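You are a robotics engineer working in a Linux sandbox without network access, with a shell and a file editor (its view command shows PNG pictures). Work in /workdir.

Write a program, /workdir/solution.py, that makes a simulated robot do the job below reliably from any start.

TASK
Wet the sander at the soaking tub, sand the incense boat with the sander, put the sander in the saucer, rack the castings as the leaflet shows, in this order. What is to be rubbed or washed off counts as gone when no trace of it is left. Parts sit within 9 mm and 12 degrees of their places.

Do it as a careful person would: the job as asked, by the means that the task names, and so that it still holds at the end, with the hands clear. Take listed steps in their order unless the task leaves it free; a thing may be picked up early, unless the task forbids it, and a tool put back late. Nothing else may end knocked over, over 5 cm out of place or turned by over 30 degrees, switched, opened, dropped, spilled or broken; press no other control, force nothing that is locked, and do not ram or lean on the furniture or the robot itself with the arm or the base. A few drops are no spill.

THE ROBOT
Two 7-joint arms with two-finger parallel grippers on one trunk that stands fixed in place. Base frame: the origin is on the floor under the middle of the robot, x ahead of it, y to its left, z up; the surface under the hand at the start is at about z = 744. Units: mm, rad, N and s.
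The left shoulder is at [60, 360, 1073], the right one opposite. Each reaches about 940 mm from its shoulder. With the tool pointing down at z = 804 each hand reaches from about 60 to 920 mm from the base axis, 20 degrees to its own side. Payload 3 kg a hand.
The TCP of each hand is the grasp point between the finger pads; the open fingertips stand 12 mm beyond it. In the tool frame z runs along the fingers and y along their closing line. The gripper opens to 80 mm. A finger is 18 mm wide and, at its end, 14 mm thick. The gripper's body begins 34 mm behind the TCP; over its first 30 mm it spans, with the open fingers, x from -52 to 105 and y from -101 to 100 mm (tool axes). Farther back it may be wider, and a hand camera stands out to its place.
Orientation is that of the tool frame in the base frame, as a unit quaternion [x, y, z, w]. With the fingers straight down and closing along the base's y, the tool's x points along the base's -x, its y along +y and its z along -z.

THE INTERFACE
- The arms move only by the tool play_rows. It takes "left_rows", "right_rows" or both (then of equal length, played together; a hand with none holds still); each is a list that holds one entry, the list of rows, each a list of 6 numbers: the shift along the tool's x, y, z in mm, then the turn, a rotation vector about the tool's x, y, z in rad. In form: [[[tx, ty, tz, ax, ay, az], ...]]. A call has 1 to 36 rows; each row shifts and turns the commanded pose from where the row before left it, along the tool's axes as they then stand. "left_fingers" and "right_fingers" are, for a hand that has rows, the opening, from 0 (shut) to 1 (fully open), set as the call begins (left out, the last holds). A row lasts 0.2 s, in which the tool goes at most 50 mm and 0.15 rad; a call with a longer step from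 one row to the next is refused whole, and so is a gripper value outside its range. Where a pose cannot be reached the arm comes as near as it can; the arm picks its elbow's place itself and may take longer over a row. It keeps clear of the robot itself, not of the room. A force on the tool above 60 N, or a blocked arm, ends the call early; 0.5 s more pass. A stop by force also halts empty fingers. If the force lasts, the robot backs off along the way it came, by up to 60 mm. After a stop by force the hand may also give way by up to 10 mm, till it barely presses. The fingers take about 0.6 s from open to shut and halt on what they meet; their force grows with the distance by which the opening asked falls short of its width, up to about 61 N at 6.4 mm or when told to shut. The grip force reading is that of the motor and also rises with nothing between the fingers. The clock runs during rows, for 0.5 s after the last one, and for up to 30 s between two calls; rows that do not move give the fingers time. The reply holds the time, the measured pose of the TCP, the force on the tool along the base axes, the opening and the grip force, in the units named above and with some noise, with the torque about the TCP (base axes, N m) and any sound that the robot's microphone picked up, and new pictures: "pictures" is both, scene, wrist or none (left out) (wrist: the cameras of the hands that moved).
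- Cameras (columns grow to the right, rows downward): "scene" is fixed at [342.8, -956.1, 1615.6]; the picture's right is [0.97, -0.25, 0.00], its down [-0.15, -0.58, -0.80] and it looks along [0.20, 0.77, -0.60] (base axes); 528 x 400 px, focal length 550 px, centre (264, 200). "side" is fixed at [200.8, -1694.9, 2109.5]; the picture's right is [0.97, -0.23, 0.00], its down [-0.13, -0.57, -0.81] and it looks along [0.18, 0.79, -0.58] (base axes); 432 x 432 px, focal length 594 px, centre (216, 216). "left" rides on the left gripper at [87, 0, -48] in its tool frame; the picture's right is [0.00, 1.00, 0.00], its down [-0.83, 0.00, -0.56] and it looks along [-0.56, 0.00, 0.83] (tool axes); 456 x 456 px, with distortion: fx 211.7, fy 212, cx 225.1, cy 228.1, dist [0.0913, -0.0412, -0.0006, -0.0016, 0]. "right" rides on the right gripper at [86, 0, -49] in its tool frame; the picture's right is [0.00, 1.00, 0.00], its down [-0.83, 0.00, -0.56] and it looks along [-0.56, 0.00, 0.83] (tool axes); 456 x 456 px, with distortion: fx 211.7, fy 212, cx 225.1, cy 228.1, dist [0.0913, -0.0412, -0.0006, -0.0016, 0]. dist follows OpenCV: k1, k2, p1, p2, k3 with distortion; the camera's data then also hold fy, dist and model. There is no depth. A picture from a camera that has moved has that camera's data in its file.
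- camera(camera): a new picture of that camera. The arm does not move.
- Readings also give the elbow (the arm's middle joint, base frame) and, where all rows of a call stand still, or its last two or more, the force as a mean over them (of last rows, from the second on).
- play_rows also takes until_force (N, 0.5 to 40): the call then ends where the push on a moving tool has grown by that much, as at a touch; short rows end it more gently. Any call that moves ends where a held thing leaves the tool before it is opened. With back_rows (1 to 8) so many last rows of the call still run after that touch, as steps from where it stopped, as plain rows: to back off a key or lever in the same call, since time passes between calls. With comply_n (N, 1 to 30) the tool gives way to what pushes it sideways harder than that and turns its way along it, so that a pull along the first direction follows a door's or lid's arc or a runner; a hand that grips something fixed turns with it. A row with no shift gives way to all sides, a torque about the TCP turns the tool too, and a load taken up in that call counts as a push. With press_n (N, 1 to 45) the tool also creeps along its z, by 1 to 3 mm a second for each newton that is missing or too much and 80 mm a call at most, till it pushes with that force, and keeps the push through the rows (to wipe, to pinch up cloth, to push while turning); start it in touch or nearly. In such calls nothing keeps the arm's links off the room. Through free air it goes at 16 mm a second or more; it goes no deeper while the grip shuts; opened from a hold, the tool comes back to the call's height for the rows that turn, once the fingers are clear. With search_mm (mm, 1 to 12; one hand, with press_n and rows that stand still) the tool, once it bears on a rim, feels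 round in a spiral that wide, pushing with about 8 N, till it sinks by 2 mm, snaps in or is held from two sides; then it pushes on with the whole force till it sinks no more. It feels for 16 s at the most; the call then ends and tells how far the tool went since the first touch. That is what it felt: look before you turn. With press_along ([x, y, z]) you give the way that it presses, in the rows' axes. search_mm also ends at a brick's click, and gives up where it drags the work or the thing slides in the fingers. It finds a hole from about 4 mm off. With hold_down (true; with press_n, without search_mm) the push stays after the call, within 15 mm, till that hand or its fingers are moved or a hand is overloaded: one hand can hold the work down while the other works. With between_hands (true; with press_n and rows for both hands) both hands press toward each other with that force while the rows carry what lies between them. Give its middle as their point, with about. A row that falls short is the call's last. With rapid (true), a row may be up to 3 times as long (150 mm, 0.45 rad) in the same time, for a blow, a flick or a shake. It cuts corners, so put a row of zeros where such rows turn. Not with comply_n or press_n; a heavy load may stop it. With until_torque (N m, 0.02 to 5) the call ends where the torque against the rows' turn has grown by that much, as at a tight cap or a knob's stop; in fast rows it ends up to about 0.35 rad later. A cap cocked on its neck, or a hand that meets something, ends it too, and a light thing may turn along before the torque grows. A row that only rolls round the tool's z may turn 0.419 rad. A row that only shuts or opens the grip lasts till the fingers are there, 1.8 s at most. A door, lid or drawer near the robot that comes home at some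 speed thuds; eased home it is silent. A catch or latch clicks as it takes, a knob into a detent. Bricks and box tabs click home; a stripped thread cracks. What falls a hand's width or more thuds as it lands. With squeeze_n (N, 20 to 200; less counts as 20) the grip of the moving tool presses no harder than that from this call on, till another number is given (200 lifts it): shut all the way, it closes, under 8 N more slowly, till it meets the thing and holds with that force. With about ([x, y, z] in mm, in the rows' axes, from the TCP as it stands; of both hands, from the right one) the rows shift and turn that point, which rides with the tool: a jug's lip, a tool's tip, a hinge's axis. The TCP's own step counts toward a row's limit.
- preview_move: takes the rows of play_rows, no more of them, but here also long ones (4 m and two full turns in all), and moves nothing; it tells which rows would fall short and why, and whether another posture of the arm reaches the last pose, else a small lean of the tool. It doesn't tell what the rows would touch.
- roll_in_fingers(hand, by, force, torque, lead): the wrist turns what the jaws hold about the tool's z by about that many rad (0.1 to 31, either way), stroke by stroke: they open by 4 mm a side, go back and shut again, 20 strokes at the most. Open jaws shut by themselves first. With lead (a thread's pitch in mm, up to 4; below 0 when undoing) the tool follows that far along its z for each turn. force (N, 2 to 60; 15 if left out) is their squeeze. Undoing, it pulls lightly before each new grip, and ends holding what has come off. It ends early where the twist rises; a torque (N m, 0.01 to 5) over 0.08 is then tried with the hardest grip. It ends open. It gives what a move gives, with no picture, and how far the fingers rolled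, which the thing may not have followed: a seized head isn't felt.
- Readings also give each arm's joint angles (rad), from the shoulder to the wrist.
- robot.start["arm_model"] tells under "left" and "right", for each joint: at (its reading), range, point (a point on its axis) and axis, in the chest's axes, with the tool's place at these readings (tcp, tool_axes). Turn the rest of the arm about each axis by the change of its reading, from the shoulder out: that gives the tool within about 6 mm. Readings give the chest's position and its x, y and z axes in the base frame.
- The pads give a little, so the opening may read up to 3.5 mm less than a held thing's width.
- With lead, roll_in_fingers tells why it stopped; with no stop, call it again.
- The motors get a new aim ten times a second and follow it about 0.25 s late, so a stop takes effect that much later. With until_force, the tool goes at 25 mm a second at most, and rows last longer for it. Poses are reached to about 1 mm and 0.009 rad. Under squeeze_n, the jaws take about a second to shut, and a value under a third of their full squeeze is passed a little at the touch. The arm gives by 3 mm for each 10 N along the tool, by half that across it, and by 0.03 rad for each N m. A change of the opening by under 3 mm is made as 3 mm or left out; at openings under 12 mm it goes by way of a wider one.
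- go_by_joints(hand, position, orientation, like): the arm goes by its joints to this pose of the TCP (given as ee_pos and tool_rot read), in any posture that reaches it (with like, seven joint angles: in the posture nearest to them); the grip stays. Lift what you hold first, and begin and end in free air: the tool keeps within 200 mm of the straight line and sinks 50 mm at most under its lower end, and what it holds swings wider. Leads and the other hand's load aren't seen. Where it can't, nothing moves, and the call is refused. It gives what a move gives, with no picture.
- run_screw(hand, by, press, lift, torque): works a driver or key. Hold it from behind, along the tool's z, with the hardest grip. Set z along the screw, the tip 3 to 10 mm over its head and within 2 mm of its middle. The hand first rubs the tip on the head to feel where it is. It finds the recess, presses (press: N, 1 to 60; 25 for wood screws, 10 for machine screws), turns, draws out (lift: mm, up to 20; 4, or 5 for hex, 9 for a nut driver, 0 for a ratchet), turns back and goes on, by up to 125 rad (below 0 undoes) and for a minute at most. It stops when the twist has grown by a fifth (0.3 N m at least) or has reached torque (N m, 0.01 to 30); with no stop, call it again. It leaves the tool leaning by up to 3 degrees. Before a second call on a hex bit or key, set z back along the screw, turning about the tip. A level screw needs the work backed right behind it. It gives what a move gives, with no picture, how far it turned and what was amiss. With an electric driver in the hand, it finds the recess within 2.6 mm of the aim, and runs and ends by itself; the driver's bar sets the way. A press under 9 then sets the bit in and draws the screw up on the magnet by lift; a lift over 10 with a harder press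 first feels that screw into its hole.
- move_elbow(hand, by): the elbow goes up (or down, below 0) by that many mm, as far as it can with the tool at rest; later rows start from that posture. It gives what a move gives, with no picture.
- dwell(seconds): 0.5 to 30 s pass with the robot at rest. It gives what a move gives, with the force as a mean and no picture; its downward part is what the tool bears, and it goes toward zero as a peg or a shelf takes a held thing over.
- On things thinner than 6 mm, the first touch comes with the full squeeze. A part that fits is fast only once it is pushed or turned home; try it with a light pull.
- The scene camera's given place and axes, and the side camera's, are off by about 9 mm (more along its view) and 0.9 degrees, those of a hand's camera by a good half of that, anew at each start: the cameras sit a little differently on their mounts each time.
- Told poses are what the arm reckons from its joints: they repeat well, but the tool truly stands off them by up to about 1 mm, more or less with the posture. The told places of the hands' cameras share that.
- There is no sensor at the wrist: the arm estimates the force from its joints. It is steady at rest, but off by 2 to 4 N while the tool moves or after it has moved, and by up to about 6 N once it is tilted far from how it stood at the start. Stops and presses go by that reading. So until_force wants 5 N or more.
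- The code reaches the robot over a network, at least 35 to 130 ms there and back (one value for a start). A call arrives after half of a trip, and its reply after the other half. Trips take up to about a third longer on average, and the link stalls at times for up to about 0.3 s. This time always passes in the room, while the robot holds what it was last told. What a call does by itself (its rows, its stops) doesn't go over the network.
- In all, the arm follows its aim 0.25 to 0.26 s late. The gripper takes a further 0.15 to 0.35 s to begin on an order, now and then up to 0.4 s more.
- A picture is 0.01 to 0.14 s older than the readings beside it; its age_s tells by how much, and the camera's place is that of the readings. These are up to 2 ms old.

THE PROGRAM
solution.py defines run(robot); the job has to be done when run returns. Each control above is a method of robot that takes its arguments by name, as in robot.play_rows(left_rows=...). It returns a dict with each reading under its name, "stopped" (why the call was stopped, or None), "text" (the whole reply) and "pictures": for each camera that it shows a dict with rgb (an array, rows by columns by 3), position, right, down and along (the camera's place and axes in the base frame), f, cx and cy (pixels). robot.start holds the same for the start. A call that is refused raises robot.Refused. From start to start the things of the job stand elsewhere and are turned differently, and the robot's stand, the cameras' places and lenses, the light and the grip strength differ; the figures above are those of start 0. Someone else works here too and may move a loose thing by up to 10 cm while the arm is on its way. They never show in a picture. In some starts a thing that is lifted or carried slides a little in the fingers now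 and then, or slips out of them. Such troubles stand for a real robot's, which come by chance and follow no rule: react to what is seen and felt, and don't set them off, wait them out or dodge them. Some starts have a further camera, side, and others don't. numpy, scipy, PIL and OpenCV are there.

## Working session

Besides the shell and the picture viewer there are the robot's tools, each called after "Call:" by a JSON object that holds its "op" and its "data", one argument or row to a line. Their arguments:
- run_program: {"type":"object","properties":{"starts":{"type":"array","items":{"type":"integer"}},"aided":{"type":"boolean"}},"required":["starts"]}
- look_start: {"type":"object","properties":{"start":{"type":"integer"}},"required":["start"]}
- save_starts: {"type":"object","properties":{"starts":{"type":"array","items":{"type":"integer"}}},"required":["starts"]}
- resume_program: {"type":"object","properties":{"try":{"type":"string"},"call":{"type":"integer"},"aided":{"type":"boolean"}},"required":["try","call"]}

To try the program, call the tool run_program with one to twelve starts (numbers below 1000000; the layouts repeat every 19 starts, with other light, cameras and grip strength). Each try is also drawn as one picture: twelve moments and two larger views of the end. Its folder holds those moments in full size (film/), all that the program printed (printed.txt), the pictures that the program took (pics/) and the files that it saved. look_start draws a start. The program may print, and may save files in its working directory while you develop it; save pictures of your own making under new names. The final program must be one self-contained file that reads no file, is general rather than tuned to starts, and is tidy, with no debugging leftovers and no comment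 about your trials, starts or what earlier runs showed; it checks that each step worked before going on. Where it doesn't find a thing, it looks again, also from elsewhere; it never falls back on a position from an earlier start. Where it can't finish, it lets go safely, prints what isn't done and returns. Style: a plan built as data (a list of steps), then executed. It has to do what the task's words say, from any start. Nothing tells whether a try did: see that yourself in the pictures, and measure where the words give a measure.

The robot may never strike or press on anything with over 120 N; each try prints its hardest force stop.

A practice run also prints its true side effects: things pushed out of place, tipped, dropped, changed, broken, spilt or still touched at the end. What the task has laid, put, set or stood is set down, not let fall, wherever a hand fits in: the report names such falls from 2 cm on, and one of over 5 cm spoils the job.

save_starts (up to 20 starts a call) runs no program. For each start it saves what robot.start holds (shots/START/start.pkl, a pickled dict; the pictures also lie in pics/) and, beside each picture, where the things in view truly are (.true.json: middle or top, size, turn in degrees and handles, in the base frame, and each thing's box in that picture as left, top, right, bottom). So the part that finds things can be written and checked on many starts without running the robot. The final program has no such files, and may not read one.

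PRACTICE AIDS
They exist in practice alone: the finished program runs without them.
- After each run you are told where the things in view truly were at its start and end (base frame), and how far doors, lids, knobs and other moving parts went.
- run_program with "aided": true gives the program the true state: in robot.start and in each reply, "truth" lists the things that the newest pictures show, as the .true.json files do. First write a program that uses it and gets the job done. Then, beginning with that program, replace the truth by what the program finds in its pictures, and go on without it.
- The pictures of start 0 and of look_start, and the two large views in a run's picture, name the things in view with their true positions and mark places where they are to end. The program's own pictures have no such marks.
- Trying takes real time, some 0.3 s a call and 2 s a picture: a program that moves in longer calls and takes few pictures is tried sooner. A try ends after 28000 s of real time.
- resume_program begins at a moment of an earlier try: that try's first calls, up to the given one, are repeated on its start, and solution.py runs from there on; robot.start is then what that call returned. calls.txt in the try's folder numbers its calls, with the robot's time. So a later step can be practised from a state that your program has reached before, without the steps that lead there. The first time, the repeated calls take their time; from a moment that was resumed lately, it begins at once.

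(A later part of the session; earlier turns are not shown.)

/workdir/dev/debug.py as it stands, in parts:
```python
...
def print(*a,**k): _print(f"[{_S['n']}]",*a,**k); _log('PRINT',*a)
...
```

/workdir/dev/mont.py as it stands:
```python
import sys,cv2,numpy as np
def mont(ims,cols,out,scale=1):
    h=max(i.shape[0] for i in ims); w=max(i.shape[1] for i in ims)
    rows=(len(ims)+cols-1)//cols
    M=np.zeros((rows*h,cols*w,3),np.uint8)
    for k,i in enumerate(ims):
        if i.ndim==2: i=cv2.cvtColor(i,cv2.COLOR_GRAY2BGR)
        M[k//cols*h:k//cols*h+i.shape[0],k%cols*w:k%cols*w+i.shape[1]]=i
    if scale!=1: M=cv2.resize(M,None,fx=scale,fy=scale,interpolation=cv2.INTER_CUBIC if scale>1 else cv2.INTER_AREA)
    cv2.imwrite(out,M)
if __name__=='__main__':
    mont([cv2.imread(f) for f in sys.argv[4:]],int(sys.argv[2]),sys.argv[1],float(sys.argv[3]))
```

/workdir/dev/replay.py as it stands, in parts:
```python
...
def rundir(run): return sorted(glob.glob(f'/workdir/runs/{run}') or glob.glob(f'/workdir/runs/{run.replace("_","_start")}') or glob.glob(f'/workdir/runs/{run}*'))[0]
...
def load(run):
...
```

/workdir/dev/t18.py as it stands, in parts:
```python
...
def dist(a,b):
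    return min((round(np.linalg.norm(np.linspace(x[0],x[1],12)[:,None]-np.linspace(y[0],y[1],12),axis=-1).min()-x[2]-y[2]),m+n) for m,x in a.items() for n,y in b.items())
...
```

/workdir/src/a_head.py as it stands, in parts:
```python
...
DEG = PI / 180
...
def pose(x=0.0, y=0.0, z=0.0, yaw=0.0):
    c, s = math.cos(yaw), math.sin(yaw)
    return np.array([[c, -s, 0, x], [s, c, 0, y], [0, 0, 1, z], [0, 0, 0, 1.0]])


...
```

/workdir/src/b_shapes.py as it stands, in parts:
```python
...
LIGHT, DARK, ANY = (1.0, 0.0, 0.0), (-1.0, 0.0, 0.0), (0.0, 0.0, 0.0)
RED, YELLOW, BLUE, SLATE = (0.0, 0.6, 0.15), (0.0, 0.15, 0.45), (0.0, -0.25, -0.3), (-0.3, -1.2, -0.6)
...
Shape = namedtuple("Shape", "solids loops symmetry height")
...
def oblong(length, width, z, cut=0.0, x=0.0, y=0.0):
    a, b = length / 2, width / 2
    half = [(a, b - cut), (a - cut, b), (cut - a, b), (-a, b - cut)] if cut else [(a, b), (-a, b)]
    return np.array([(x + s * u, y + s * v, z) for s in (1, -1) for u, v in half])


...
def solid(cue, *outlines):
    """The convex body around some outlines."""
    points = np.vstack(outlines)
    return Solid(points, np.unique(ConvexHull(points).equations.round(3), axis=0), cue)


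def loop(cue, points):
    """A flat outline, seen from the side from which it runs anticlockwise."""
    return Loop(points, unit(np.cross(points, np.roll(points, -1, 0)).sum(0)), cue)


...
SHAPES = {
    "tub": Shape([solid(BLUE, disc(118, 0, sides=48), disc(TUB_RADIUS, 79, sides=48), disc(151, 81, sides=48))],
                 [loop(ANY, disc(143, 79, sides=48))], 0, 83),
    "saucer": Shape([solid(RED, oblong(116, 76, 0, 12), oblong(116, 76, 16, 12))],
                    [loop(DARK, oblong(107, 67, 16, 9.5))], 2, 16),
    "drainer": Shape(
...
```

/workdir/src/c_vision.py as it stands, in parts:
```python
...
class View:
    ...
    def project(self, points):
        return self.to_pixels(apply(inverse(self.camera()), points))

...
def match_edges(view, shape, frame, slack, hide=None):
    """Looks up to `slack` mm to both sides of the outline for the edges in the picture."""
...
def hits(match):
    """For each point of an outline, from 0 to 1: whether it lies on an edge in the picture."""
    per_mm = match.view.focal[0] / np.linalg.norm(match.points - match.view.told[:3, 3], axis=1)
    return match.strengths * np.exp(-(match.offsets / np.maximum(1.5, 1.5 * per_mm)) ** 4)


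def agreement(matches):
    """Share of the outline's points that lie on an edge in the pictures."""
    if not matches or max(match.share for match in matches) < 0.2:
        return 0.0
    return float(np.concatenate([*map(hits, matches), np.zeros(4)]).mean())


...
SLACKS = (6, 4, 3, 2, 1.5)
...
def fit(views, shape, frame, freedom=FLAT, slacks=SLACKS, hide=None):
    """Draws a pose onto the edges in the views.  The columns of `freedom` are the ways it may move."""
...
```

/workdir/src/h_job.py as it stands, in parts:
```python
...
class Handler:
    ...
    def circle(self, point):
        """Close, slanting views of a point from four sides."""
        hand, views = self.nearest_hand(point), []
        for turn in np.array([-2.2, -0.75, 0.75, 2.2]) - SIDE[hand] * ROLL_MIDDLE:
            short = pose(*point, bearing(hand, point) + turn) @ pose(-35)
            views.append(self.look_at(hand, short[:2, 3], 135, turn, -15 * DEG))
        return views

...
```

View /workdir/view/m1.png

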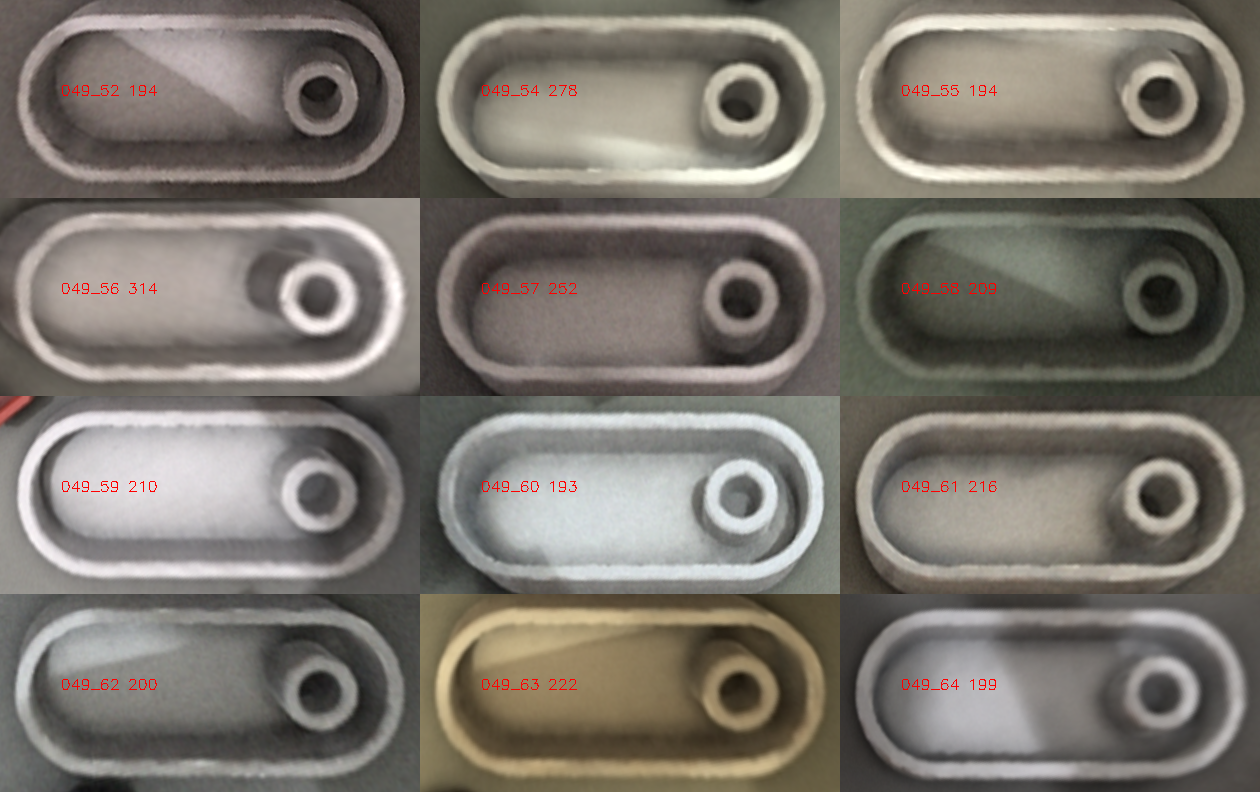

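Call:
{"op": "run_program", "data": {
  "starts": [55,65,66,67,68,69,70,71,72,73,74,75]
}}

```text
start 55: the program ran to its end; ended at 921 s after 356 calls; force stops 0; side effects: none; picture: runs/057_start55/film.png
truly, at the start (base frame, mm): sander middle [532.0, -105.0, 753.0], turned -92.0 degrees; soaking tub middle [570.0, 232.0, 775.0], turned 9.0 degrees; incense boat middle [647.0, -13.0, 743.0], turned -49.0 degrees; saucer top [552.0, -235.0, 737.0], turned 107.0 degrees; peg drainer middle [730.0, -267.0, 769.0], turned -73.0 degrees; taper pot middle [529.0, 163.0, 771.0], turned 9.0 degrees; taper pot middle [639.0, 191.0, 771.0], turned 9.0 degrees; cube pot middle [611.0, 301.0, 759.0], turned 9.0 degrees; six-sided pot middle [501.0, 273.0, 764.0], turned 9.0 degrees; saucer middle [552.0, -235.0, 741.0], turned -73.0 degrees; liner flask middle [732.0, -512.0, 787.0], turned -80.0 degrees; soap pump middle [827.0, -536.0, 795.0], turned -80.0 degrees; soap holder middle [638.0, -588.0, 745.0], turned -80.0 degrees; dispenser sleeve middle [746.0, -595.0, 776.0], turned -80.0 degrees; pump stand middle [837.0, -534.0, 772.0], turned -80.0 degrees
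truly, at the end (base frame, mm): sander middle [553.0, -236.0, 757.0], turned -73.0 degrees; soaking tub middle [570.0, 232.0, 775.0], turned 9.0 degrees; incense boat middle [678.0, -235.0, 756.0], turned -73.0 degrees; saucer top [552.0, -235.0, 737.0], turned 107.0 degrees; peg drainer middle [730.0, -267.0, 769.0], turned -73.0 degrees; taper pot middle [802.0, -337.0, 785.0], turned -136.0 degrees; taper pot middle [749.0, -169.0, 785.0], turned -19.0 degrees; cube pot middle [776.0, -253.0, 773.0], turned 17.0 degrees; six-sided pot middle [716.0, -363.0, 778.0], turned -134.0 degrees
[356] The job is done.

start 65: the program ran to its end; ended at 1326 s after 534 calls; force stops 0; side effects: none; picture: runs/057_start65/film.png
truly, at the start (base frame, mm): sander middle [613.0, -123.0, 765.0], turned -157.0 degrees; soaking tub middle [724.0, 94.0, 786.0], turned 84.0 degrees; incense boat middle [746.0, -174.0, 755.0], turned -31.0 degrees; saucer top [595.0, -301.0, 748.0], turned 90.0 degrees; peg drainer middle [753.0, -395.0, 781.0], turned -103.0 degrees; taper pot middle [780.0, 36.0, 783.0], turned 84.0 degrees; taper pot middle [782.0, 149.0, 783.0], turned 84.0 degrees; cube pot middle [669.0, 152.0, 771.0], turned 84.0 degrees; six-sided pot middle [666.0, 39.0, 776.0], turned 84.0 degrees; saucer middle [595.0, -301.0, 753.0], turned -90.0 degrees
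truly, at the end (base frame, mm): sander middle [595.0, -304.0, 769.0], turned 90.0 degrees; soaking tub middle [724.0, 94.0, 786.0], turned 84.0 degrees; incense boat middle [724.0, -343.0, 768.0], turned -103.0 degrees; saucer top [595.0, -302.0, 748.0], turned 90.0 degrees; peg drainer middle [753.0, -395.0, 781.0], turned -103.0 degrees; taper pot middle [779.0, -492.0, 797.0], turned 46.0 degrees; taper pot middle [820.0, -322.0, 797.0], turned -124.0 degrees; cube pot middle [799.0, -407.0, 785.0], turned -14.0 degrees; six-sided pot middle [693.0, -473.0, 790.0], turned 138.0 degrees
[143] sand the incense boat: the right hand fell short: stopped in row 5 (right hand): the held thing left the tool; the commanded pose is now the measured one
[166] sand the incense boat: the right hand did not close on the boat as it should
[429] rack the six-sided pot: the right hand fell short: stopped in row 5 (right hand): the held thing left the tool; the commanded pose is now the measured one
[473] rack the six-sided pot: the right hand fell short: stopped in row 31 (right hand): the held thing left the tool; the commanded pose is now the measured one
[534] The job is done.

start 66: the program ran to its end; ended at 1063 s after 411 calls; force stops 0; side effects: none; picture: runs/057_start66/film.png
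truly, at the start (base frame, mm): sander middle [582.0, -214.0, 761.0], turned -21.0 degrees; soaking tub middle [686.0, 30.0, 783.0], turned 87.0 degrees; incense boat middle [737.0, -295.0, 751.0], turned -3.0 degrees; saucer top [536.0, -358.0, 745.0], turned 87.0 degrees; peg drainer middle [703.0, -482.0, 777.0], turned -97.0 degrees; taper pot middle [744.0, -24.0, 779.0], turned 87.0 degrees; taper pot middle [741.0, 89.0, 779.0], turned 87.0 degrees; cube pot middle [628.0, 85.0, 767.0], turned 87.0 degrees; six-sided pot middle [631.0, -28.0, 772.0], turned 87.0 degrees; saucer middle [536.0, -358.0, 749.0], turned -93.0 degrees
truly, at the end (base frame, mm): sander middle [536.0, -360.0, 765.0], turned -93.0 degrees; soaking tub middle [686.0, 30.0, 783.0], turned 87.0 degrees; incense boat middle [667.0, -431.0, 764.0], turned -97.0 degrees; saucer top [536.0, -358.0, 745.0], turned 87.0 degrees; peg drainer middle [703.0, -482.0, 777.0], turned -97.0 degrees; taper pot middle [738.0, -576.0, 793.0], turned -103.0 degrees; taper pot middle [761.0, -401.0, 793.0], turned 74.0 degrees; cube pot middle [750.0, -488.0, 781.0], turned -8.0 degrees; six-sided pot middle [650.0, -564.0, 786.0], turned 23.0 degrees; saucer middle [536.0, -358.0, 749.0], turned -93.0 degrees
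[265] rack the incense boat: the right hand did not close on the boat as it should
[411] The job is done.

start 67: the program ran to its end; ended at 1026 s after 410 calls; force stops 0; side effects: none; picture: runs/057_start67/film.png
truly, at the start (base frame, mm): sander middle [473.0, -95.0, 750.0], turned 178.0 degrees; soaking tub middle [526.0, 217.0, 772.0], turned 105.0 degrees; incense boat middle [584.0, -40.0, 740.0], turned 57.0 degrees; saucer top [521.0, -339.0, 734.0], turned 99.0 degrees; peg drainer middle [680.0, -251.0, 766.0], turned -71.0 degrees; taper pot middle [598.0, 183.0, 768.0], turned 105.0 degrees; taper pot middle [559.0, 290.0, 768.0], turned 105.0 degrees; cube pot middle [453.0, 251.0, 756.0], turned 105.0 degrees; six-sided pot middle [492.0, 145.0, 761.0], turned 105.0 degrees; saucer middle [521.0, -339.0, 738.0], turned -81.0 degrees; drainer leaflet middle [854.0, 50.0, 863.0], turned -74.0 degrees; liner flask middle [707.0, -517.0, 784.0], turned -77.0 degrees
truly, at the end (base frame, mm): sander middle [521.0, -338.0, 754.0], turned -81.0 degrees; soaking tub middle [526.0, 217.0, 772.0], turned 105.0 degrees; incense boat middle [627.0, -220.0, 753.0], turned -71.0 degrees; saucer top [522.0, -339.0, 734.0], turned 99.0 degrees; peg drainer middle [680.0, -251.0, 766.0], turned -71.0 degrees; taper pot middle [753.0, -319.0, 782.0], turned -100.0 degrees; taper pot middle [696.0, -152.0, 782.0], turned 69.0 degrees; cube pot middle [722.0, -235.0, 770.0], turned 18.0 degrees; six-sided pot middle [670.0, -348.0, 775.0], turned 50.0 degrees; saucer middle [522.0, -339.0, 738.0], turned -81.0 degrees
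[313] rack the cube pot: the left hand fell short: stopped in row 5 (left hand): the held thing left the tool; the commanded pose is now the measured one
[410] The job is done.

start 68: the program ran to its end; ended at 884 s after 334 calls; force stops 0; side effects: none; picture: runs/057_start68/film.png
truly, at the start (base frame, mm): sander middle [508.0, -144.0, 762.0], turned 38.0 degrees; soaking tub middle [613.0, 164.0, 783.0], turned 87.0 degrees; incense boat middle [685.0, -87.0, 752.0], turned 162.0 degrees; saucer top [508.0, -269.0, 745.0], turned 96.0 degrees; peg drainer middle [664.0, -338.0, 778.0], turned 89.0 degrees; taper pot middle [672.0, 110.0, 780.0], turned 87.0 degrees; taper pot middle [667.0, 223.0, 780.0], turned 87.0 degrees; cube pot middle [554.0, 218.0, 768.0], turned 87.0 degrees; six-sided pot middle [559.0, 105.0, 773.0], turned 87.0 degrees; saucer middle [508.0, -269.0, 750.0], turned -84.0 degrees
truly, at the end (base frame, mm): sander middle [508.0, -270.0, 766.0], turned 97.0 degrees; soaking tub middle [613.0, 164.0, 783.0], turned 87.0 degrees; incense boat middle [706.0, -384.0, 765.0], turned 89.0 degrees; saucer top [507.0, -269.0, 745.0], turned 97.0 degrees; peg drainer middle [664.0, -338.0, 778.0], turned 89.0 degrees; taper pot middle [620.0, -248.0, 794.0], turned 30.0 degrees; taper pot middle [617.0, -426.0, 794.0], turned -86.0 degrees; cube pot middle [618.0, -337.0, 782.0], turned -2.0 degrees; six-sided pot middle [709.0, -251.0, 787.0], turned 29.0 degrees; saucer middle [507.0, -269.0, 750.0], turned -83.0 degrees
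[334] The job is done.

start 69: the program ran to its end; ended at 1163 s after 482 calls; force stops 0; side effects: none; picture: runs/057_start69/film.png
truly, at the start (base frame, mm): sander middle [565.0, 59.0, 763.0], turned 154.0 degrees; soaking tub middle [577.0, 409.0, 784.0], turned 105.0 degrees; incense boat middle [683.0, 198.0, 753.0], turned 0.0 degrees; saucer top [589.0, -70.0, 746.0], turned 91.0 degrees; peg drainer middle [783.0, -74.0, 779.0], turned -84.0 degrees; taper pot middle [650.0, 375.0, 781.0], turned 105.0 degrees; taper pot middle [611.0, 481.0, 781.0], turned 105.0 degrees; cube pot middle [505.0, 443.0, 769.0], turned 105.0 degrees; six-sided pot middle [543.0, 336.0, 774.0], turned 105.0 degrees; saucer middle [589.0, -70.0, 751.0], turned -89.0 degrees
truly, at the end (base frame, mm): sander middle [590.0, -68.0, 767.0], turned 91.0 degrees; soaking tub middle [577.0, 409.0, 784.0], turned 105.0 degrees; incense boat middle [736.0, -35.0, 766.0], turned -85.0 degrees; saucer top [589.0, -70.0, 746.0], turned 91.0 degrees; peg drainer middle [783.0, -74.0, 779.0], turned -84.0 degrees; taper pot middle [838.0, -156.0, 795.0], turned 92.0 degrees; taper pot middle [820.0, 18.0, 795.0], turned 45.0 degrees; cube pot middle [828.0, -68.0, 783.0], turned -84.0 degrees; six-sided pot middle [751.0, -164.0, 788.0], turned -144.0 degrees
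[130] sand the incense boat: the right hand fell short: stopped in row 7 (right hand): the held thing left the tool; the commanded pose is now the measured one
[157] sand the incense boat: the saucer is not where it was
[170] sand the incense boat: the saucer is not where it was
[434] rack the six-sided pot: the right hand fell short: stopped in row 4 (right hand): the held thing left the tool; the commanded pose is now the measured one
[482] The job is done.

start 70: the program ran to its end; ended at 1045 s after 401 calls; force stops 0; side effects: none; picture: runs/057_start70/film.png
truly, at the start (base frame, mm): sander middle [533.0, -185.0, 759.0], turned 79.0 degrees; soaking tub middle [661.0, 46.0, 781.0], turned 82.0 degrees; incense boat middle [656.0, -191.0, 749.0], turned 163.0 degrees; saucer top [471.0, -323.0, 743.0], turned -109.0 degrees; peg drainer middle [612.0, -432.0, 775.0], turned -101.0 degrees; taper pot middle [714.0, -13.0, 777.0], turned 82.0 degrees; taper pot middle [720.0, 100.0, 777.0], turned 82.0 degrees; cube pot middle [607.0, 106.0, 765.0], turned 82.0 degrees; six-sided pot middle [601.0, -7.0, 770.0], turned 82.0 degrees; saucer middle [471.0, -323.0, 747.0], turned 71.0 degrees; liner flask middle [561.0, -698.0, 793.0], turned -100.0 degrees
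truly, at the end (base frame, mm): sander middle [472.0, -324.0, 763.0], turned 71.0 degrees; soaking tub middle [661.0, 46.0, 781.0], turned 82.0 degrees; incense boat middle [581.0, -379.0, 762.0], turned -101.0 degrees; saucer top [471.0, -323.0, 743.0], turned -109.0 degrees; peg drainer middle [612.0, -432.0, 775.0], turned -101.0 degrees; taper pot middle [641.0, -528.0, 791.0], turned -122.0 degrees; taper pot middle [676.0, -356.0, 791.0], turned 61.0 degrees; cube pot middle [658.0, -442.0, 779.0], turned -11.0 degrees; six-sided pot middle [556.0, -511.0, 784.0], turned 19.0 degrees; saucer middle [471.0, -323.0, 747.0], turned 71.0 degrees
[68] sand the incense boat: the right hand did not close on the boat as it should
[88] sand the incense boat: the boat is not where it was
[401] The job is done.

start 71: the program ran to its end; ended at 1113 s after 425 calls; force stops 0; side effects: none; picture: runs/057_start71/film.png
truly, at the start (base frame, mm): sander middle [486.0, 26.0, 759.0], turned 109.0 degrees; soaking tub middle [548.0, 253.0, 781.0], turned 103.0 degrees; incense boat middle [621.0, -10.0, 749.0], turned -119.0 degrees; saucer top [495.0, -107.0, 743.0], turned -59.0 degrees; peg drainer middle [677.0, -253.0, 775.0], turned 12.0 degrees; taper pot middle [619.0, 217.0, 777.0], turned 103.0 degrees; taper pot middle [584.0, 325.0, 777.0], turned 103.0 degrees; cube pot middle [476.0, 289.0, 765.0], turned 103.0 degrees; six-sided pot middle [512.0, 182.0, 770.0], turned 103.0 degrees; liner flask middle [697.0, -440.0, 793.0], turned -77.0 degrees; soap pump middle [794.0, -460.0, 801.0], turned -77.0 degrees; saucer middle [495.0, -107.0, 747.0], turned 121.0 degrees
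truly, at the end (base frame, mm): sander middle [497.0, -109.0, 763.0], turned 122.0 degrees; soaking tub middle [548.0, 253.0, 781.0], turned 103.0 degrees; incense boat middle [641.0, -303.0, 762.0], turned 12.0 degrees; saucer top [496.0, -107.0, 743.0], turned -58.0 degrees; peg drainer middle [677.0, -253.0, 775.0], turned 12.0 degrees; taper pot middle [755.0, -188.0, 791.0], turned 91.0 degrees; taper pot middle [580.0, -225.0, 791.0], turned 53.0 degrees; cube pot middle [668.0, -207.0, 779.0], turned -78.0 degrees; six-sided pot middle [772.0, -275.0, 784.0], turned 132.0 degrees
[117] sand the incense boat: the saucer is not where it was
[193] sand the incense boat: the saucer is not where it was
[425] The job is done.

start 72: the program ran to its end; ended at 1447 s after 562 calls; force stops 0; side effects: none; picture: runs/057_start72/film.png
truly, at the start (base frame, mm): sander middle [602.0, -92.0, 764.0], turned -180.0 degrees; soaking tub middle [670.0, 196.0, 785.0], turned 94.0 degrees; incense boat middle [762.0, -45.0, 754.0], turned 113.0 degrees; saucer top [552.0, -199.0, 747.0], turned 104.0 degrees; peg drainer middle [734.0, -306.0, 780.0], turned -77.0 degrees; taper pot middle [735.0, 149.0, 782.0], turned 94.0 degrees; taper pot middle [717.0, 261.0, 782.0], turned 94.0 degrees; cube pot middle [605.0, 243.0, 770.0], turned 94.0 degrees; six-sided pot middle [623.0, 131.0, 775.0], turned 94.0 degrees; saucer middle [552.0, -199.0, 752.0], turned -76.0 degrees
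truly, at the end (base frame, mm): sander middle [552.0, -200.0, 768.0], turned 104.0 degrees; soaking tub middle [670.0, 196.0, 785.0], turned 94.0 degrees; incense boat middle [682.0, -271.0, 767.0], turned -74.0 degrees; saucer top [553.0, -200.0, 747.0], turned 104.0 degrees; peg drainer middle [734.0, -306.0, 780.0], turned -77.0 degrees; taper pot middle [801.0, -383.0, 796.0], turned -5.0 degrees; taper pot middle [760.0, -209.0, 796.0], turned 135.0 degrees; cube pot middle [781.0, -296.0, 784.0], turned -167.0 degrees; six-sided pot middle [714.0, -401.0, 789.0], turned 45.0 degrees
[415] rack the other taper pot: the right hand fell short: stopped in row 12 (right hand): the held thing left the tool; the commanded pose is now the measured one
[562] The job is done.

start 73: the program ran to its end; ended at 1110 s after 415 calls; force stops 0; side effects: none; picture: runs/057_start73/film.png
truly, at the start (base frame, mm): sander middle [609.0, -61.0, 762.0], turned 35.0 degrees; soaking tub middle [621.0, 194.0, 783.0], turned 94.0 degrees; incense boat middle [788.0, -32.0, 752.0], turned -73.0 degrees; saucer top [546.0, -243.0, 745.0], turned 99.0 degrees; peg drainer middle [733.0, -296.0, 778.0], turned -99.0 degrees; taper pot middle [685.0, 148.0, 780.0], turned 94.0 degrees; taper pot middle [667.0, 259.0, 780.0], turned 94.0 degrees; cube pot middle [556.0, 241.0, 768.0], turned 94.0 degrees; six-sided pot middle [574.0, 129.0, 773.0], turned 94.0 degrees; saucer middle [546.0, -243.0, 750.0], turned -81.0 degrees
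truly, at the end (base frame, mm): sander middle [547.0, -245.0, 766.0], turned 99.0 degrees; soaking tub middle [621.0, 194.0, 783.0], turned 94.0 degrees; incense boat middle [699.0, -243.0, 765.0], turned -100.0 degrees; saucer top [546.0, -243.0, 745.0], turned 99.0 degrees; peg drainer middle [733.0, -296.0, 778.0], turned -99.0 degrees; taper pot middle [764.0, -389.0, 794.0], turned 58.0 degrees; taper pot middle [793.0, -215.0, 794.0], turned 88.0 degrees; cube pot middle [780.0, -303.0, 782.0], turned -10.0 degrees; six-sided pot middle [677.0, -375.0, 787.0], turned 141.0 degrees
[134] sand the incense boat: the saucer is not where it was
[415] The job is done.

start 74: the program ran to its end; ended at 862 s after 336 calls; force stops 0; side effects: none; picture: runs/057_start74/film.png
truly, at the start (base frame, mm): sander middle [532.0, -105.0, 753.0], turned -92.0 degrees; soaking tub middle [570.0, 232.0, 775.0], turned 9.0 degrees; incense boat middle [647.0, -13.0, 743.0], turned -50.0 degrees; saucer top [552.0, -235.0, 737.0], turned 107.0 degrees; peg drainer middle [730.0, -268.0, 769.0], turned -73.0 degrees; taper pot middle [529.0, 163.0, 771.0], turned 9.0 degrees; taper pot middle [639.0, 191.0, 771.0], turned 9.0 degrees; cube pot middle [611.0, 301.0, 759.0], turned 9.0 degrees; six-sided pot middle [501.0, 272.0, 764.0], turned 9.0 degrees; saucer middle [552.0, -235.0, 741.0], turned -73.0 degrees
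truly, at the end (base frame, mm): sander middle [553.0, -236.0, 757.0], turned -73.0 degrees; soaking tub middle [570.0, 232.0, 775.0], turned 9.0 degrees; incense boat middle [678.0, -238.0, 756.0], turned -73.0 degrees; saucer top [552.0, -235.0, 737.0], turned 107.0 degrees; peg drainer middle [730.0, -268.0, 769.0], turned -73.0 degrees; taper pot middle [750.0, -170.0, 785.0], turned 4.0 degrees; taper pot middle [800.0, -338.0, 785.0], turned -24.0 degrees; cube pot middle [773.0, -249.0, 773.0], turned 17.0 degrees; six-sided pot middle [717.0, -364.0, 778.0], turned -133.0 degrees
[336] The job is done.

start 75: the program ran to its end; ended at 869 s after 347 calls; force stops 0; side effects: none; picture: runs/057_start75/film.png
truly, at the start (base frame, mm): sander middle [510.0, -230.0, 754.0], turned 41.0 degrees; soaking tub middle [679.0, -38.0, 775.0], turned 74.0 degrees; incense boat middle [695.0, -320.0, 744.0], turned 176.0 degrees; saucer top [481.0, -351.0, 737.0], turned 64.0 degrees; peg drainer middle [618.0, -522.0, 770.0], turned -106.0 degrees; taper pot middle [724.0, -104.0, 772.0], turned 74.0 degrees; taper pot middle [745.0, 7.0, 772.0], turned 74.0 degrees; cube pot middle [634.0, 28.0, 760.0], turned 74.0 degrees; six-sided pot middle [613.0, -83.0, 765.0], turned 74.0 degrees; saucer middle [481.0, -351.0, 742.0], turned -116.0 degrees
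truly, at the end (base frame, mm): sander middle [480.0, -352.0, 758.0], turned 64.0 degrees; soaking tub middle [679.0, -38.0, 775.0], turned 74.0 degrees; incense boat middle [592.0, -467.0, 757.0], turned -106.0 degrees; saucer top [481.0, -351.0, 737.0], turned 65.0 degrees; peg drainer middle [618.0, -522.0, 770.0], turned -106.0 degrees; taper pot middle [640.0, -619.0, 786.0], turned -135.0 degrees; taper pot middle [687.0, -451.0, 786.0], turned 61.0 degrees; cube pot middle [663.0, -536.0, 774.0], turned -16.0 degrees; six-sided pot middle [554.0, -595.0, 779.0], turned 14.0 degrees; saucer middle [481.0, -351.0, 742.0], turned -115.0 degrees
[347] The job is done.
```

```bash
cd /workdir; for r in 69 71 73; do echo == $r; grep -n "saucer\|stock" runs/057_start$r/log.txt | cut -c1-200; done; cat dev/replay.py | head -60
```

```text
== 69
1:[12 t21] stock level 743.6 tub(577.8,409.2,743.6,177)0.54 leafl(941.4,197.2,743.6,-74)0.90 drain(783.9,-71.7,743.6,-84)0.85 sauce(588.9,-69.5,743.6,-89)0.84 sande(564.1,60.5,743.6,153)0.89 boat(682.
3:[24 t68] stock level 743.3 tub(577.7,409.2,743.3,176)0.81 leafl(941.8,196.3,743.3,-74)0.93 drain(784.1,-72.9,743.3,-84)0.83 sauce(589.5,-70.0,743.3,-89)0.77 sande(565.3,59.7,743.3,153)0.88 boat(682.
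5:[38 t104] stock level 743.3 tub(577.7,409.4,743.3,176)0.78 leafl(942.3,196.1,743.3,-74)0.91 drain(783.8,-73.1,743.3,-84)0.80 sauce(589.4,-69.9,743.3,-89)0.78 sande(565.2,59.5,743.3,153)0.87 boat(682
42:[157 t420]     search saucer (581.3,-59.4,743.3,89) 0.53
43:[157 t420]   confirm saucer True (581.3,-59.4,743.3,89) 0.53 
44:[157 t420] PRINT sand the incense boat: the saucer is not where it was
48:[170 t440]     search saucer (588.7,-68.9,743.3,-90) 0.75
49:[170 t440]   confirm saucer True (588.7,-68.9,743.3,-90) 0.75 
50:[170 t440] PRINT sand the incense boat: the saucer is not where it was
70:[258 t680]   confirm saucer True (590.0,-69.2,743.3,-89) 0.85 
152:[478 t1153]   confirm saucer True (589.9,-69.4,743.3,-89) 0.77 
== 71
1:[12 t21] stock level 739.2 tub(554.1,248.4,739.2,175)0.66 leafl(855.0,105.3,739.2,-78)0.92 drain(677.5,-252.7,739.2,12)0.85 sauce(495.0,-107.9,739.2,-58)0.92 sande(485.5,25.7,739.2,109)0.88 boat(620
3:[24 t69] stock level 739.6 tub(547.7,253.9,739.6,178)0.86 leafl(855.5,105.9,739.6,-77)0.91 drain(677.7,-252.9,739.6,12)0.83 sauce(494.8,-107.7,739.6,-58)0.78 sande(485.8,26.1,739.6,108)0.82 boat(620
5:[37 t109] stock level 739.6 tub(547.6,253.8,739.6,177)0.83 leafl(855.6,106.0,739.6,-78)0.88 drain(677.7,-252.8,739.6,12)0.81 sauce(495.0,-107.3,739.6,-58)0.77 sande(485.9,26.0,739.6,109)0.83 boat(62
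24:[117 t343]     search saucer (498.9,-98.7,739.6,121) 0.56
25:[117 t343]   confirm saucer True (498.9,-98.7,739.6,121) 0.56 
26:[117 t343] PRINT sand the incense boat: the saucer is not where it was
42:[193 t560]     search saucer (498.2,-105.5,739.6,-60) 0.61
43:[193 t560]   confirm saucer True (498.2,-105.5,739.6,-60) 0.61 
44:[193 t560] PRINT sand the incense boat: the saucer is not where it was
68:[291 t820]   confirm saucer True (495.2,-108.1,739.6,-58) 0.8 
118:[421 t1104]   confirm saucer True (495.1,-107.3,739.6,-59) 0.74 
== 73
1:[12 t21] stock level 742.0 tub(617.3,192.3,742.0,6)0.66 leafl(941.5,-22.2,742.0,-87)0.89 drain(733.0,-295.2,742.0,-99)0.84 sauce(545.4,-242.9,742.0,100)0.89 sande(608.2,-60.9,742.0,35)0.80 boat(785.
3:[24 t70] stock level 742.0 tub(619.9,194.7,742.0,5)0.79 leafl(942.5,-22.4,742.0,-87)0.91 drain(733.2,-295.9,742.0,-99)0.79 sauce(545.3,-243.2,742.0,99)0.78 sande(608.6,-60.6,742.0,35)0.79 boat(786.0
5:[37 t105] stock level 742.0 tub(619.9,194.6,742.0,5)0.77 leafl(942.9,-22.5,742.0,-87)0.89 drain(733.0,-295.8,742.0,-99)0.79 sauce(545.2,-243.1,742.0,100)0.80 sande(608.5,-60.6,742.0,35)0.80 boat(786
26:[134 t390]     search saucer (551.3,-235.3,742.0,-81) 0.6
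27:[134 t390]   confirm saucer True (551.3,-235.3,742.0,-81) 0.6 
28:[134 t390] PRINT sand the incense boat: the saucer is not where it was
58:[284 t827]     search saucer (545.8,-243.8,742.0,99) 0.84
59:[284 t827]   confirm saucer True (545.8,-243.8,742.0,99) 0.84 
62:[286 t829]   confirm saucer True (545.7,-243.6,742.0,99) 0.82 
112:[411 t1101]   confirm saucer True (545.5,-242.9,742.0,99) 0.8 
import sys,pickle,io,contextlib
sys.path.insert(0,'/workdir/dev')
from lib import *
import json,re,os
def rundir(run): return sorted(glob.glob(f'/workdir/runs/{run}') or glob.glob(f'/workdir/runs/{run.replace("_","_start")}') or glob.glob(f'/workdir/runs/{run}*'))[0]
def picfile(d,i):
    ns=[int(l.split()[0]) for l in open(d+'/calls.txt') if l.strip().endswith('camera')]
    return [f for f in sorted(glob.glob(d+'/pics/*.png'),key=lambda f:int(f.split('/')[-1].split('_')[0])) if '/000_' not in f][ns.index(i)]
def picture(d,i):
    f=picfile(d,i); p=json.load(open(f[:-3]+'json')); p['rgb']=np.ascontiguousarray(cv2.imread(f)[...,::-1]); return p
class Lazy(dict):
    def __init__(s,mk): s.mk=mk
    def __missing__(s,i): s[i]=s.mk(i); return s[i]
def load(run):
    d=rundir(run); txt=open(d+'/log.txt' if os.path.exists(d+'/log.txt') else d+'/printed.txt').read()
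    start,log=pickle.load(open(d+'/log.pkl','rb')) if os.path.exists(d+'/log.pkl') else (None,None)
    m=re.findall(r'mounts \[(.*?)\] \[(.*?)\]',txt)[-1]
    M={'right':np.array(m[0].split(),float),'left':np.array(m[1].split(),float)}
    def mk(i):
        h=picfile(d,i).split('_')[-1][:-4]; p=picture(d,i)
        if log:
            last=[o for k,kw,o in log[:i] if 'left_ee_pos' in o][-1]; v=View(p,M[h],tool_of(last,h),last[h+'_gripper_width']); v.truth=log[i-1][2].get('truth',[])
        else:
            v=View(p,M[h],np.eye(4),80); v.tool=v.told@inverse(np.array([[0,-.826,-.563,87],[1,0,0,0],[0,-.563,.826,-48],[0,0,0,1]])); v.remasked()
        v.hand=h; return v
    C=[(int(a),n,pose(float(x),float(y),float(z),float(w)*DEG)) for a,n,x,y,z,w in re.findall(r'\[(\d+) t\d+\]\s+confirm (.*?) True \((.*?),(.*?),(.*?),(.*?)\)',txt)]
    return Lazy(mk),C,log
def calls(run,a,b):
    start,log=pickle.load(open(rundir(run)+'/log.pkl','rb'))
    for i,(k,kw,out) in enumerate(log,1):
        if a<=i<=b:
            if k!='play_rows': print(i,k,kw); continue
            h='left' if 'left_rows' in kw else 'right'
            print(i,h[0],len(kw[h+'_rows'][0]),{x[-7:]:np.round(y,2).tolist() for x,y in kw.items() if 'rows' not in x and 'along' not in x},out['t'],out[h+'_ee_pos'],out[h+'_force'],out[h+'_gripper_width'],(out['stopped'] or '')[:90],[l.split('arm can: ')[-1][:260] for l in out['text'].split('\n') if not l.startswith(('left_','right_','left joints','right joints','chest','t:','stopped','done'))] or '',out[h+'_joint angles'] if 'reach' in out['text'] else '')
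if __name__=='__main__': calls(sys.argv[1],int(sys.argv[2]),int(sys.argv[3]))
```

```bash
cd /workdir; cat dev/lib.py | head -50; cat > dev/t21.py <<'E'
from replay import *
ims=[]
for run,i,true,wrong in (('057_69',157,pose(589.4,-69.9,743.3,-89*DEG),pose(581.3,-59.4,743.3,89*DEG)),('057_71',117,pose(495,-107.3,739.6,-58*DEG),pose(498.9,-98.7,739.6,121*DEG)),('057_73',134,pose(545.2,-243.1,742,100*DEG),pose(551.3,-235.3,742,-81*DEG))):
    V,C,log=load(run); v=V[i]; sh=SHAPES['saucer']
    print(run,[round(fit([v],sh,f,slacks=s)[1],2) for f in (true,wrong) for s in ((),SLACKS[2:],SLACKS)], np.round(fit([v],sh,true,slacks=SLACKS[2:])[0][:2,3],1), match_edges(v,sh,true,1.5).share, math.dist(true[:3,3],v.told[:3,3]))
    c=v.project(true[None,:3,3])[0].astype(int).clip(75,381)
    for f in (None,true,wrong):
        im=cv2.resize(np.ascontiguousarray(v.rgb[...,::-1]),None,fx=3,fy=3,interpolation=cv2.INTER_CUBIC)
        if f is not None:
            m=match_edges(v,sh,f,1.5)
            for p,h in zip(m.pixels,hits(m)): cv2.circle(im,tuple((p*3+1).round().astype(int)),2,(0,255,0) if h>.5 else (255,0,255),-1)
        ims.append(im[3*(c[1]-75):3*(c[1]+75),3*(c[0]-75):3*(c[0]+75)])
mont(ims,3,'view/m1.png')
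E
OMP_NUM_THREADS=1 python3 dev/t21.py && echo ok
```

```text
import sys,pickle,glob,time
sys.path.insert(0,'/workdir/dev')
exec(compile(''.join(open(f).read() for f in sorted(glob.glob('/workdir/src/*.py'))),'/workdir/solution.py','exec'))
from mont import mont
np.set_printoptions(precision=2,suppress=True,linewidth=170)
NAMES={'soaking tub':'tub','incense boat':'boat','peg drainer':'drainer','drainer leaflet':'leaflet'}
def true_places(tr):
    out={}
    for t in tr:
        n=NAMES.get(t['name'],t['name'])
        if 'centre' not in t or n not in SHAPES: continue
        if n in out: n='second taper pot'
        out[n]=pose(*t['centre'][:2],t['foot_top_z'][0],t['yaw']*DEG)
    return out
def tool_of(read,h):
    T=np.eye(4); T[:3,:3]=Rotation.from_quat(read[h+'_tool_rot']).as_matrix(); T[:3,3]=read[h+'_ee_pos']; return T
def overlay(view,places,k=2,hiders=None):
    im=cv2.resize(view.rgb[...,::-1],None,fx=k,fy=k,interpolation=cv2.INTER_CUBIC)
    for n,f in places.items():
        m=match_edges(view,SHAPES[n],f,1.5,hiders[n] if hiders else None)
        if m is None: continue
        for p,o,s in zip(m.pixels,m.offsets,m.strengths):
            q=((p+.5)*k-.5)*16
            cv2.circle(im,(int(q[0]),int(q[1])),12 if k<3 else 18,(0,255,0) if s>.5 and abs(o)<1.5 else (0,0,255),-1,cv2.LINE_AA,4)
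    return im
def dataset(s,mounts=None):
    D=pickle.load(open(f'/workdir/runs/009_start{s}/data.pkl','rb'))
    M=mounts or {h:np.zeros(6) for h in HANDS}
    def mk():
        V=[]
        for v in D['views']:
            w=View(v['pic'],M[v['hand']],tool_of(v['read'],v['hand']),80); w.hand=v['hand']; w.tag=v['tag']; V.append(w)
        return V
    V=mk()
    if not mounts:
        for h in HANDS: M[h][:]=mount_from_features([v for v in V if v.hand==h][:5])
        V=mk()
    return V,M,true_places(D['start']['truth'])
def hider(places,name,T):
    def hide(points,eye):
        out=hidden(points,eye,[(b,f) for n,f in places.items() if n!=name and n not in HOLLOW for b in SHAPES[n].solids])
        if name in POTS: out|=points[:,2]<T+WATER+2
        elif name!='tub': out|=hidden(points,eye,[(SHAPES['tub'].solids[0],places['tub'])])
        return out
    return hide
057_69 [0.24, 0.37, 0.39, 0.48, 0.48, 0.47] [586.4 -69.8] 0.5730337078651685 260.7056769615882
057_71 [0.28, 0.35, 0.33, 0.56, 0.55, 0.56] [ 493.4 -106.5] 0.702247191011236 310.75871669190553
057_73 [0.34, 0.35, 0.35, 0.56, 0.56, 0.56] [ 544.6 -244.9] 1.0 327.1105164925151
ok
```

View /workdir/view/m1.png

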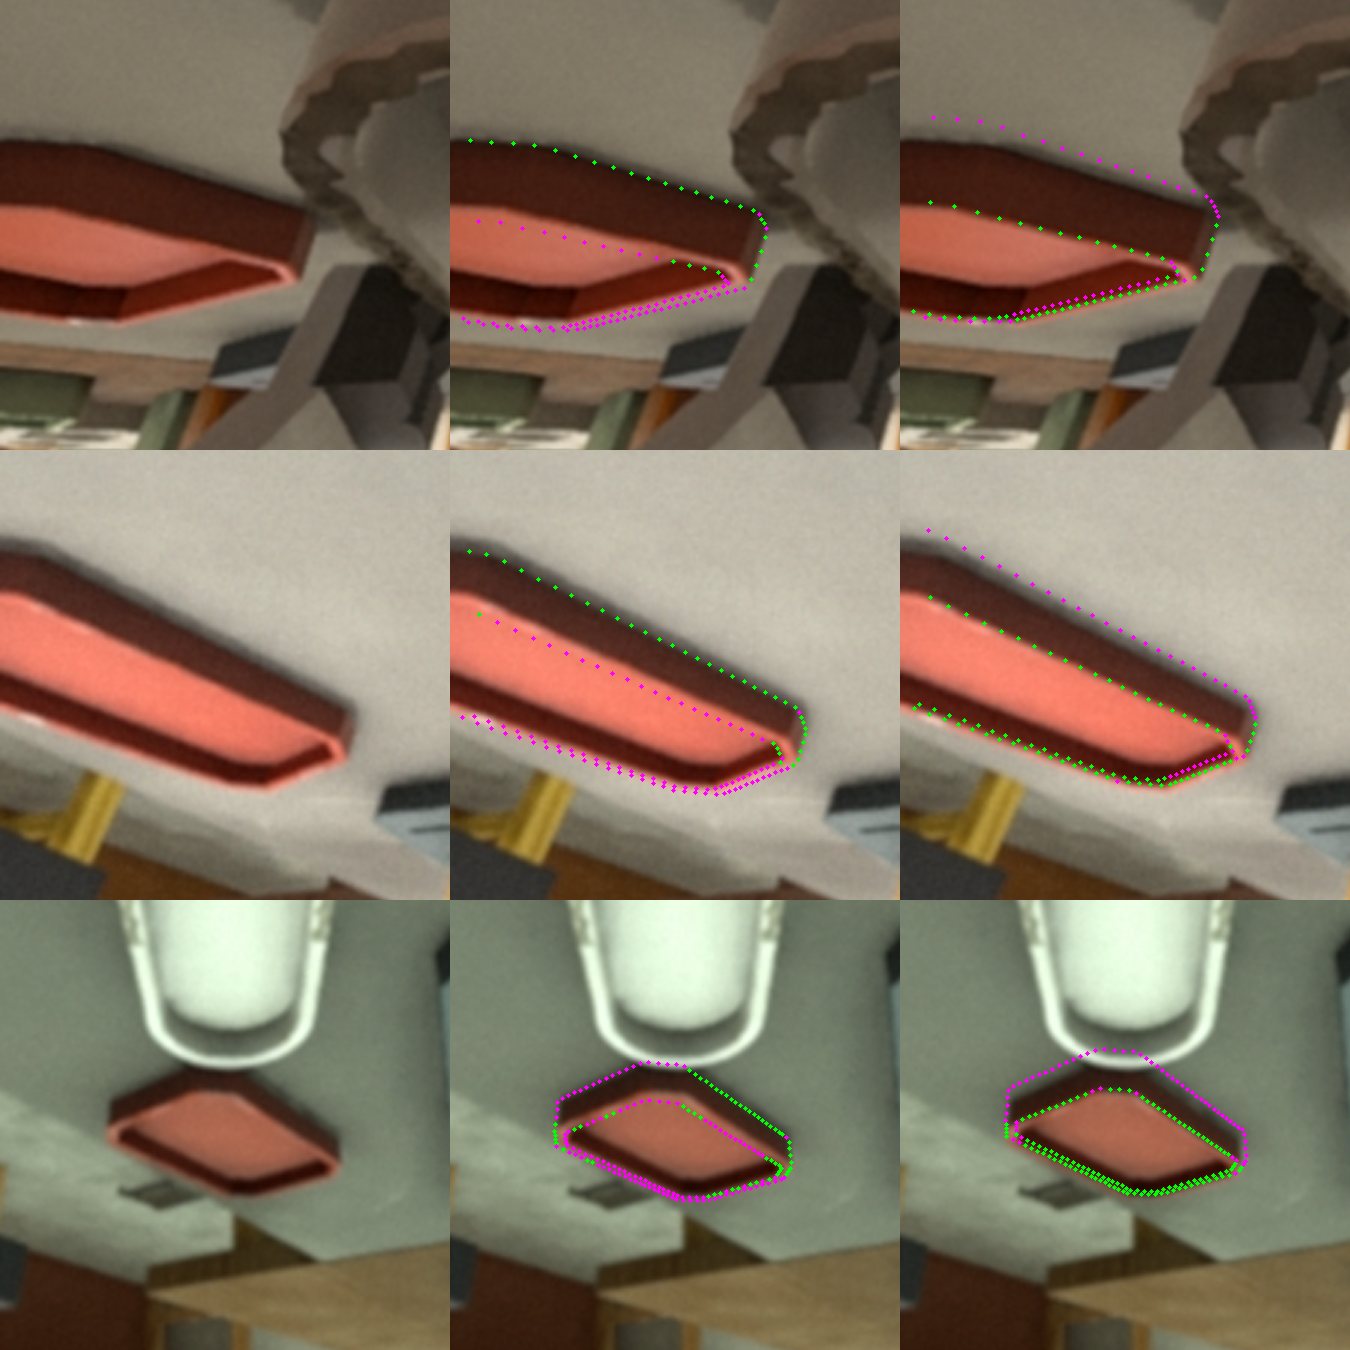

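```bash
cd /workdir; python3 - <<'E'
import json,glob
f=sorted(glob.glob('shots/*/pics/*scene*.true.json'))[0]
for t in json.load(open(f)):
    if 'saucer' in str(t): print(t)
E
cat > dev/t22.py <<'E'
from replay import *
from scipy.optimize import minimize
D=[]
for s in (55,65,66,67,68,69,70,71,72,73,74,75):
    run=f'057_{s}'; V,C,log=load(run); txt=open(rundir(run)+'/log.txt').read()
    x,y,z,w=map(float,re.findall(r'sauce\((.*?),(.*?),(.*?),(.*?)\)',txt)[-1]); f=pose(x,y,z,w*DEG)
    end=[i for i,n,_ in C if n=='saucer'][-2]
    for i,(k,kw,o) in enumerate(log,1):
        if k=='camera' and i<end:
            v=V[i]; m=match_edges(v,SHAPES['saucer'],f,1.5)
            d=v.told[:3,3]-f[:3,3]
            if m and m.share>.55 and np.linalg.norm(d)<400 and agreement([m])>0.2: D.append((v,f,math.degrees(math.asin(d[2]/np.linalg.norm(d)))))
print(len(D))
def shape(p):
    L,W,c,h,L2,W2,l,w,c2,h2=p
    return Shape([solid(RED, oblong(L, W, 0, c), oblong(L2, W2, h, c))],[loop(DARK, oblong(l, w, h2, c2))], 2, 16)
el=np.array([d[2] for d in D])
def sc(p): 
    sh=shape(p); return np.array([fit([v],sh,f,slacks=())[1] for v,f,_ in D])
def rep(p):
    s=sc(p); print(np.round(p,1),[ (a,int(((el>a)&(el<=b)).sum()),round(s[(el>a)&(el<=b)].mean(),2)) for a,b in ((0,25),(25,35),(35,50),(50,90))],round(s.mean(),3)); return s.mean()
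p=np.array([116,76,12,16,116,76,107,67,9.5,16.]); best=rep(p)
for step in (1,1,0.5):
    for k in range(len(p)):
        for sg in (-1,1):
            while True:
                q=p.copy(); q[k]+=sg*step; s=sc(q).mean()
                if s>best+1e-4: best,p=s,q
                else: break
    rep(p)
E
OMP_NUM_THREADS=1 python3 dev/t22.py
```

```text
142
[116.   76.   12.   16.  116.   76.  107.   67.    9.5  16. ] [(0, 17, np.float64(0.39)), (25, 22, np.float64(0.49)), (35, 37, np.float64(0.69)), (50, 66, np.float64(0.8))] 0.675
[113.   74.   12.   15.  117.   77.  107.   68.    9.5  15. ] [(0, 17, np.float64(0.54)), (25, 22, np.float64(0.64)), (35, 37, np.float64(0.81)), (50, 66, np.float64(0.86))] 0.775
[114.   74.   12.   14.  117.   77.  107.   68.    9.5  15. ] [(0, 17, np.float64(0.58)), (25, 22, np.float64(0.66)), (35, 37, np.float64(0.81)), (50, 66, np.float64(0.86))] 0.783
[113.5  74.   12.   14.  117.   77.  107.5  68.   10.   14.5] [(0, 17, np.float64(0.61)), (25, 22, np.float64(0.67)), (35, 37, np.float64(0.81)), (50, 66, np.float64(0.87))] 0.79
```

```bash
cd /workdir; f=$(ls shots/*/pics/*scene*true.json | head -1); python3 -c "
import json,sys
d=json.load(open('$f')); d=d if isinstance(d,list) else [x for v in d.values() if isinstance(v,list) for x in v]
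for t in d: print({k:v for k,v in t.items() if k!='box'})" | cut -c1-260 | head -12
```

```text
{'name': 'sander', 'centre': [524.0, 30.0, 764.0], 'size': [70.0, 42.0, 40.0], 'yaw': 71.0, 'tilt': 0, 'foot_top_z': [744.0, 784.0]}
{'name': 'soaking tub', 'centre': [572.0, 300.0, 786.0], 'size': [302.0, 302.0, 83.0], 'yaw': 105.0, 'tilt': 0, 'foot_top_z': [744.0, 827.0]}
{'name': 'incense boat', 'centre': [634.0, 92.0, 754.0], 'size': [130.0, 56.0, 20.0], 'yaw': 9.0, 'tilt': 0, 'foot_top_z': [744.0, 764.0]}
{'name': 'saucer', 'top': [539.0, -162.0, 748.0], 'size': [104.0, 64.0], 'yaw': 110.0}
{'name': 'peg drainer', 'centre': [733.0, -137.0, 780.0], 'size': [260.0, 175.0, 72.0], 'yaw': -83.0, 'tilt': 0, 'foot_top_z': [744.0, 816.0]}
{'name': 'taper pot', 'centre': [644.0, 266.0, 782.0], 'size': [50.0, 49.0, 68.0], 'yaw': 105.0, 'tilt': 180, 'foot_top_z': [748.0, 816.0]}
{'name': 'taper pot', 'centre': [606.0, 372.0, 782.0], 'size': [50.0, 49.0, 68.0], 'yaw': 105.0, 'tilt': 180, 'foot_top_z': [748.0, 816.0]}
{'name': 'cube pot', 'centre': [499.0, 334.0, 770.0], 'size': [48.0, 48.0, 44.0], 'yaw': 105.0, 'tilt': 180, 'foot_top_z': [748.0, 792.0]}
{'name': 'six-sided pot', 'centre': [538.0, 228.0, 775.0], 'size': [50.0, 58.0, 54.0], 'yaw': 105.0, 'tilt': 180, 'foot_top_z': [748.0, 802.0]}
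{'name': 'saucer', 'centre': [539.0, -162.0, 752.0], 'size': [116.0, 76.0, 16.0], 'yaw': -70.0, 'tilt': 0, 'foot_top_z': [744.0, 760.0]}
{'name': 'liner flask', 'centre': [734.0, -427.0, 798.0], 'size': [44.0, 44.0, 108.0], 'yaw': -79.0, 'tilt': 0, 'foot_top_z': [744.0, 852.0]}
{'name': 'drainer leaflet', 'centre': [914.0, 104.0, 877.0], 'size': [420.0, 193.0, 265.0], 'yaw': -79.0, 'tilt': 0, 'foot_top_z': [744.0, 1010.0]}
```

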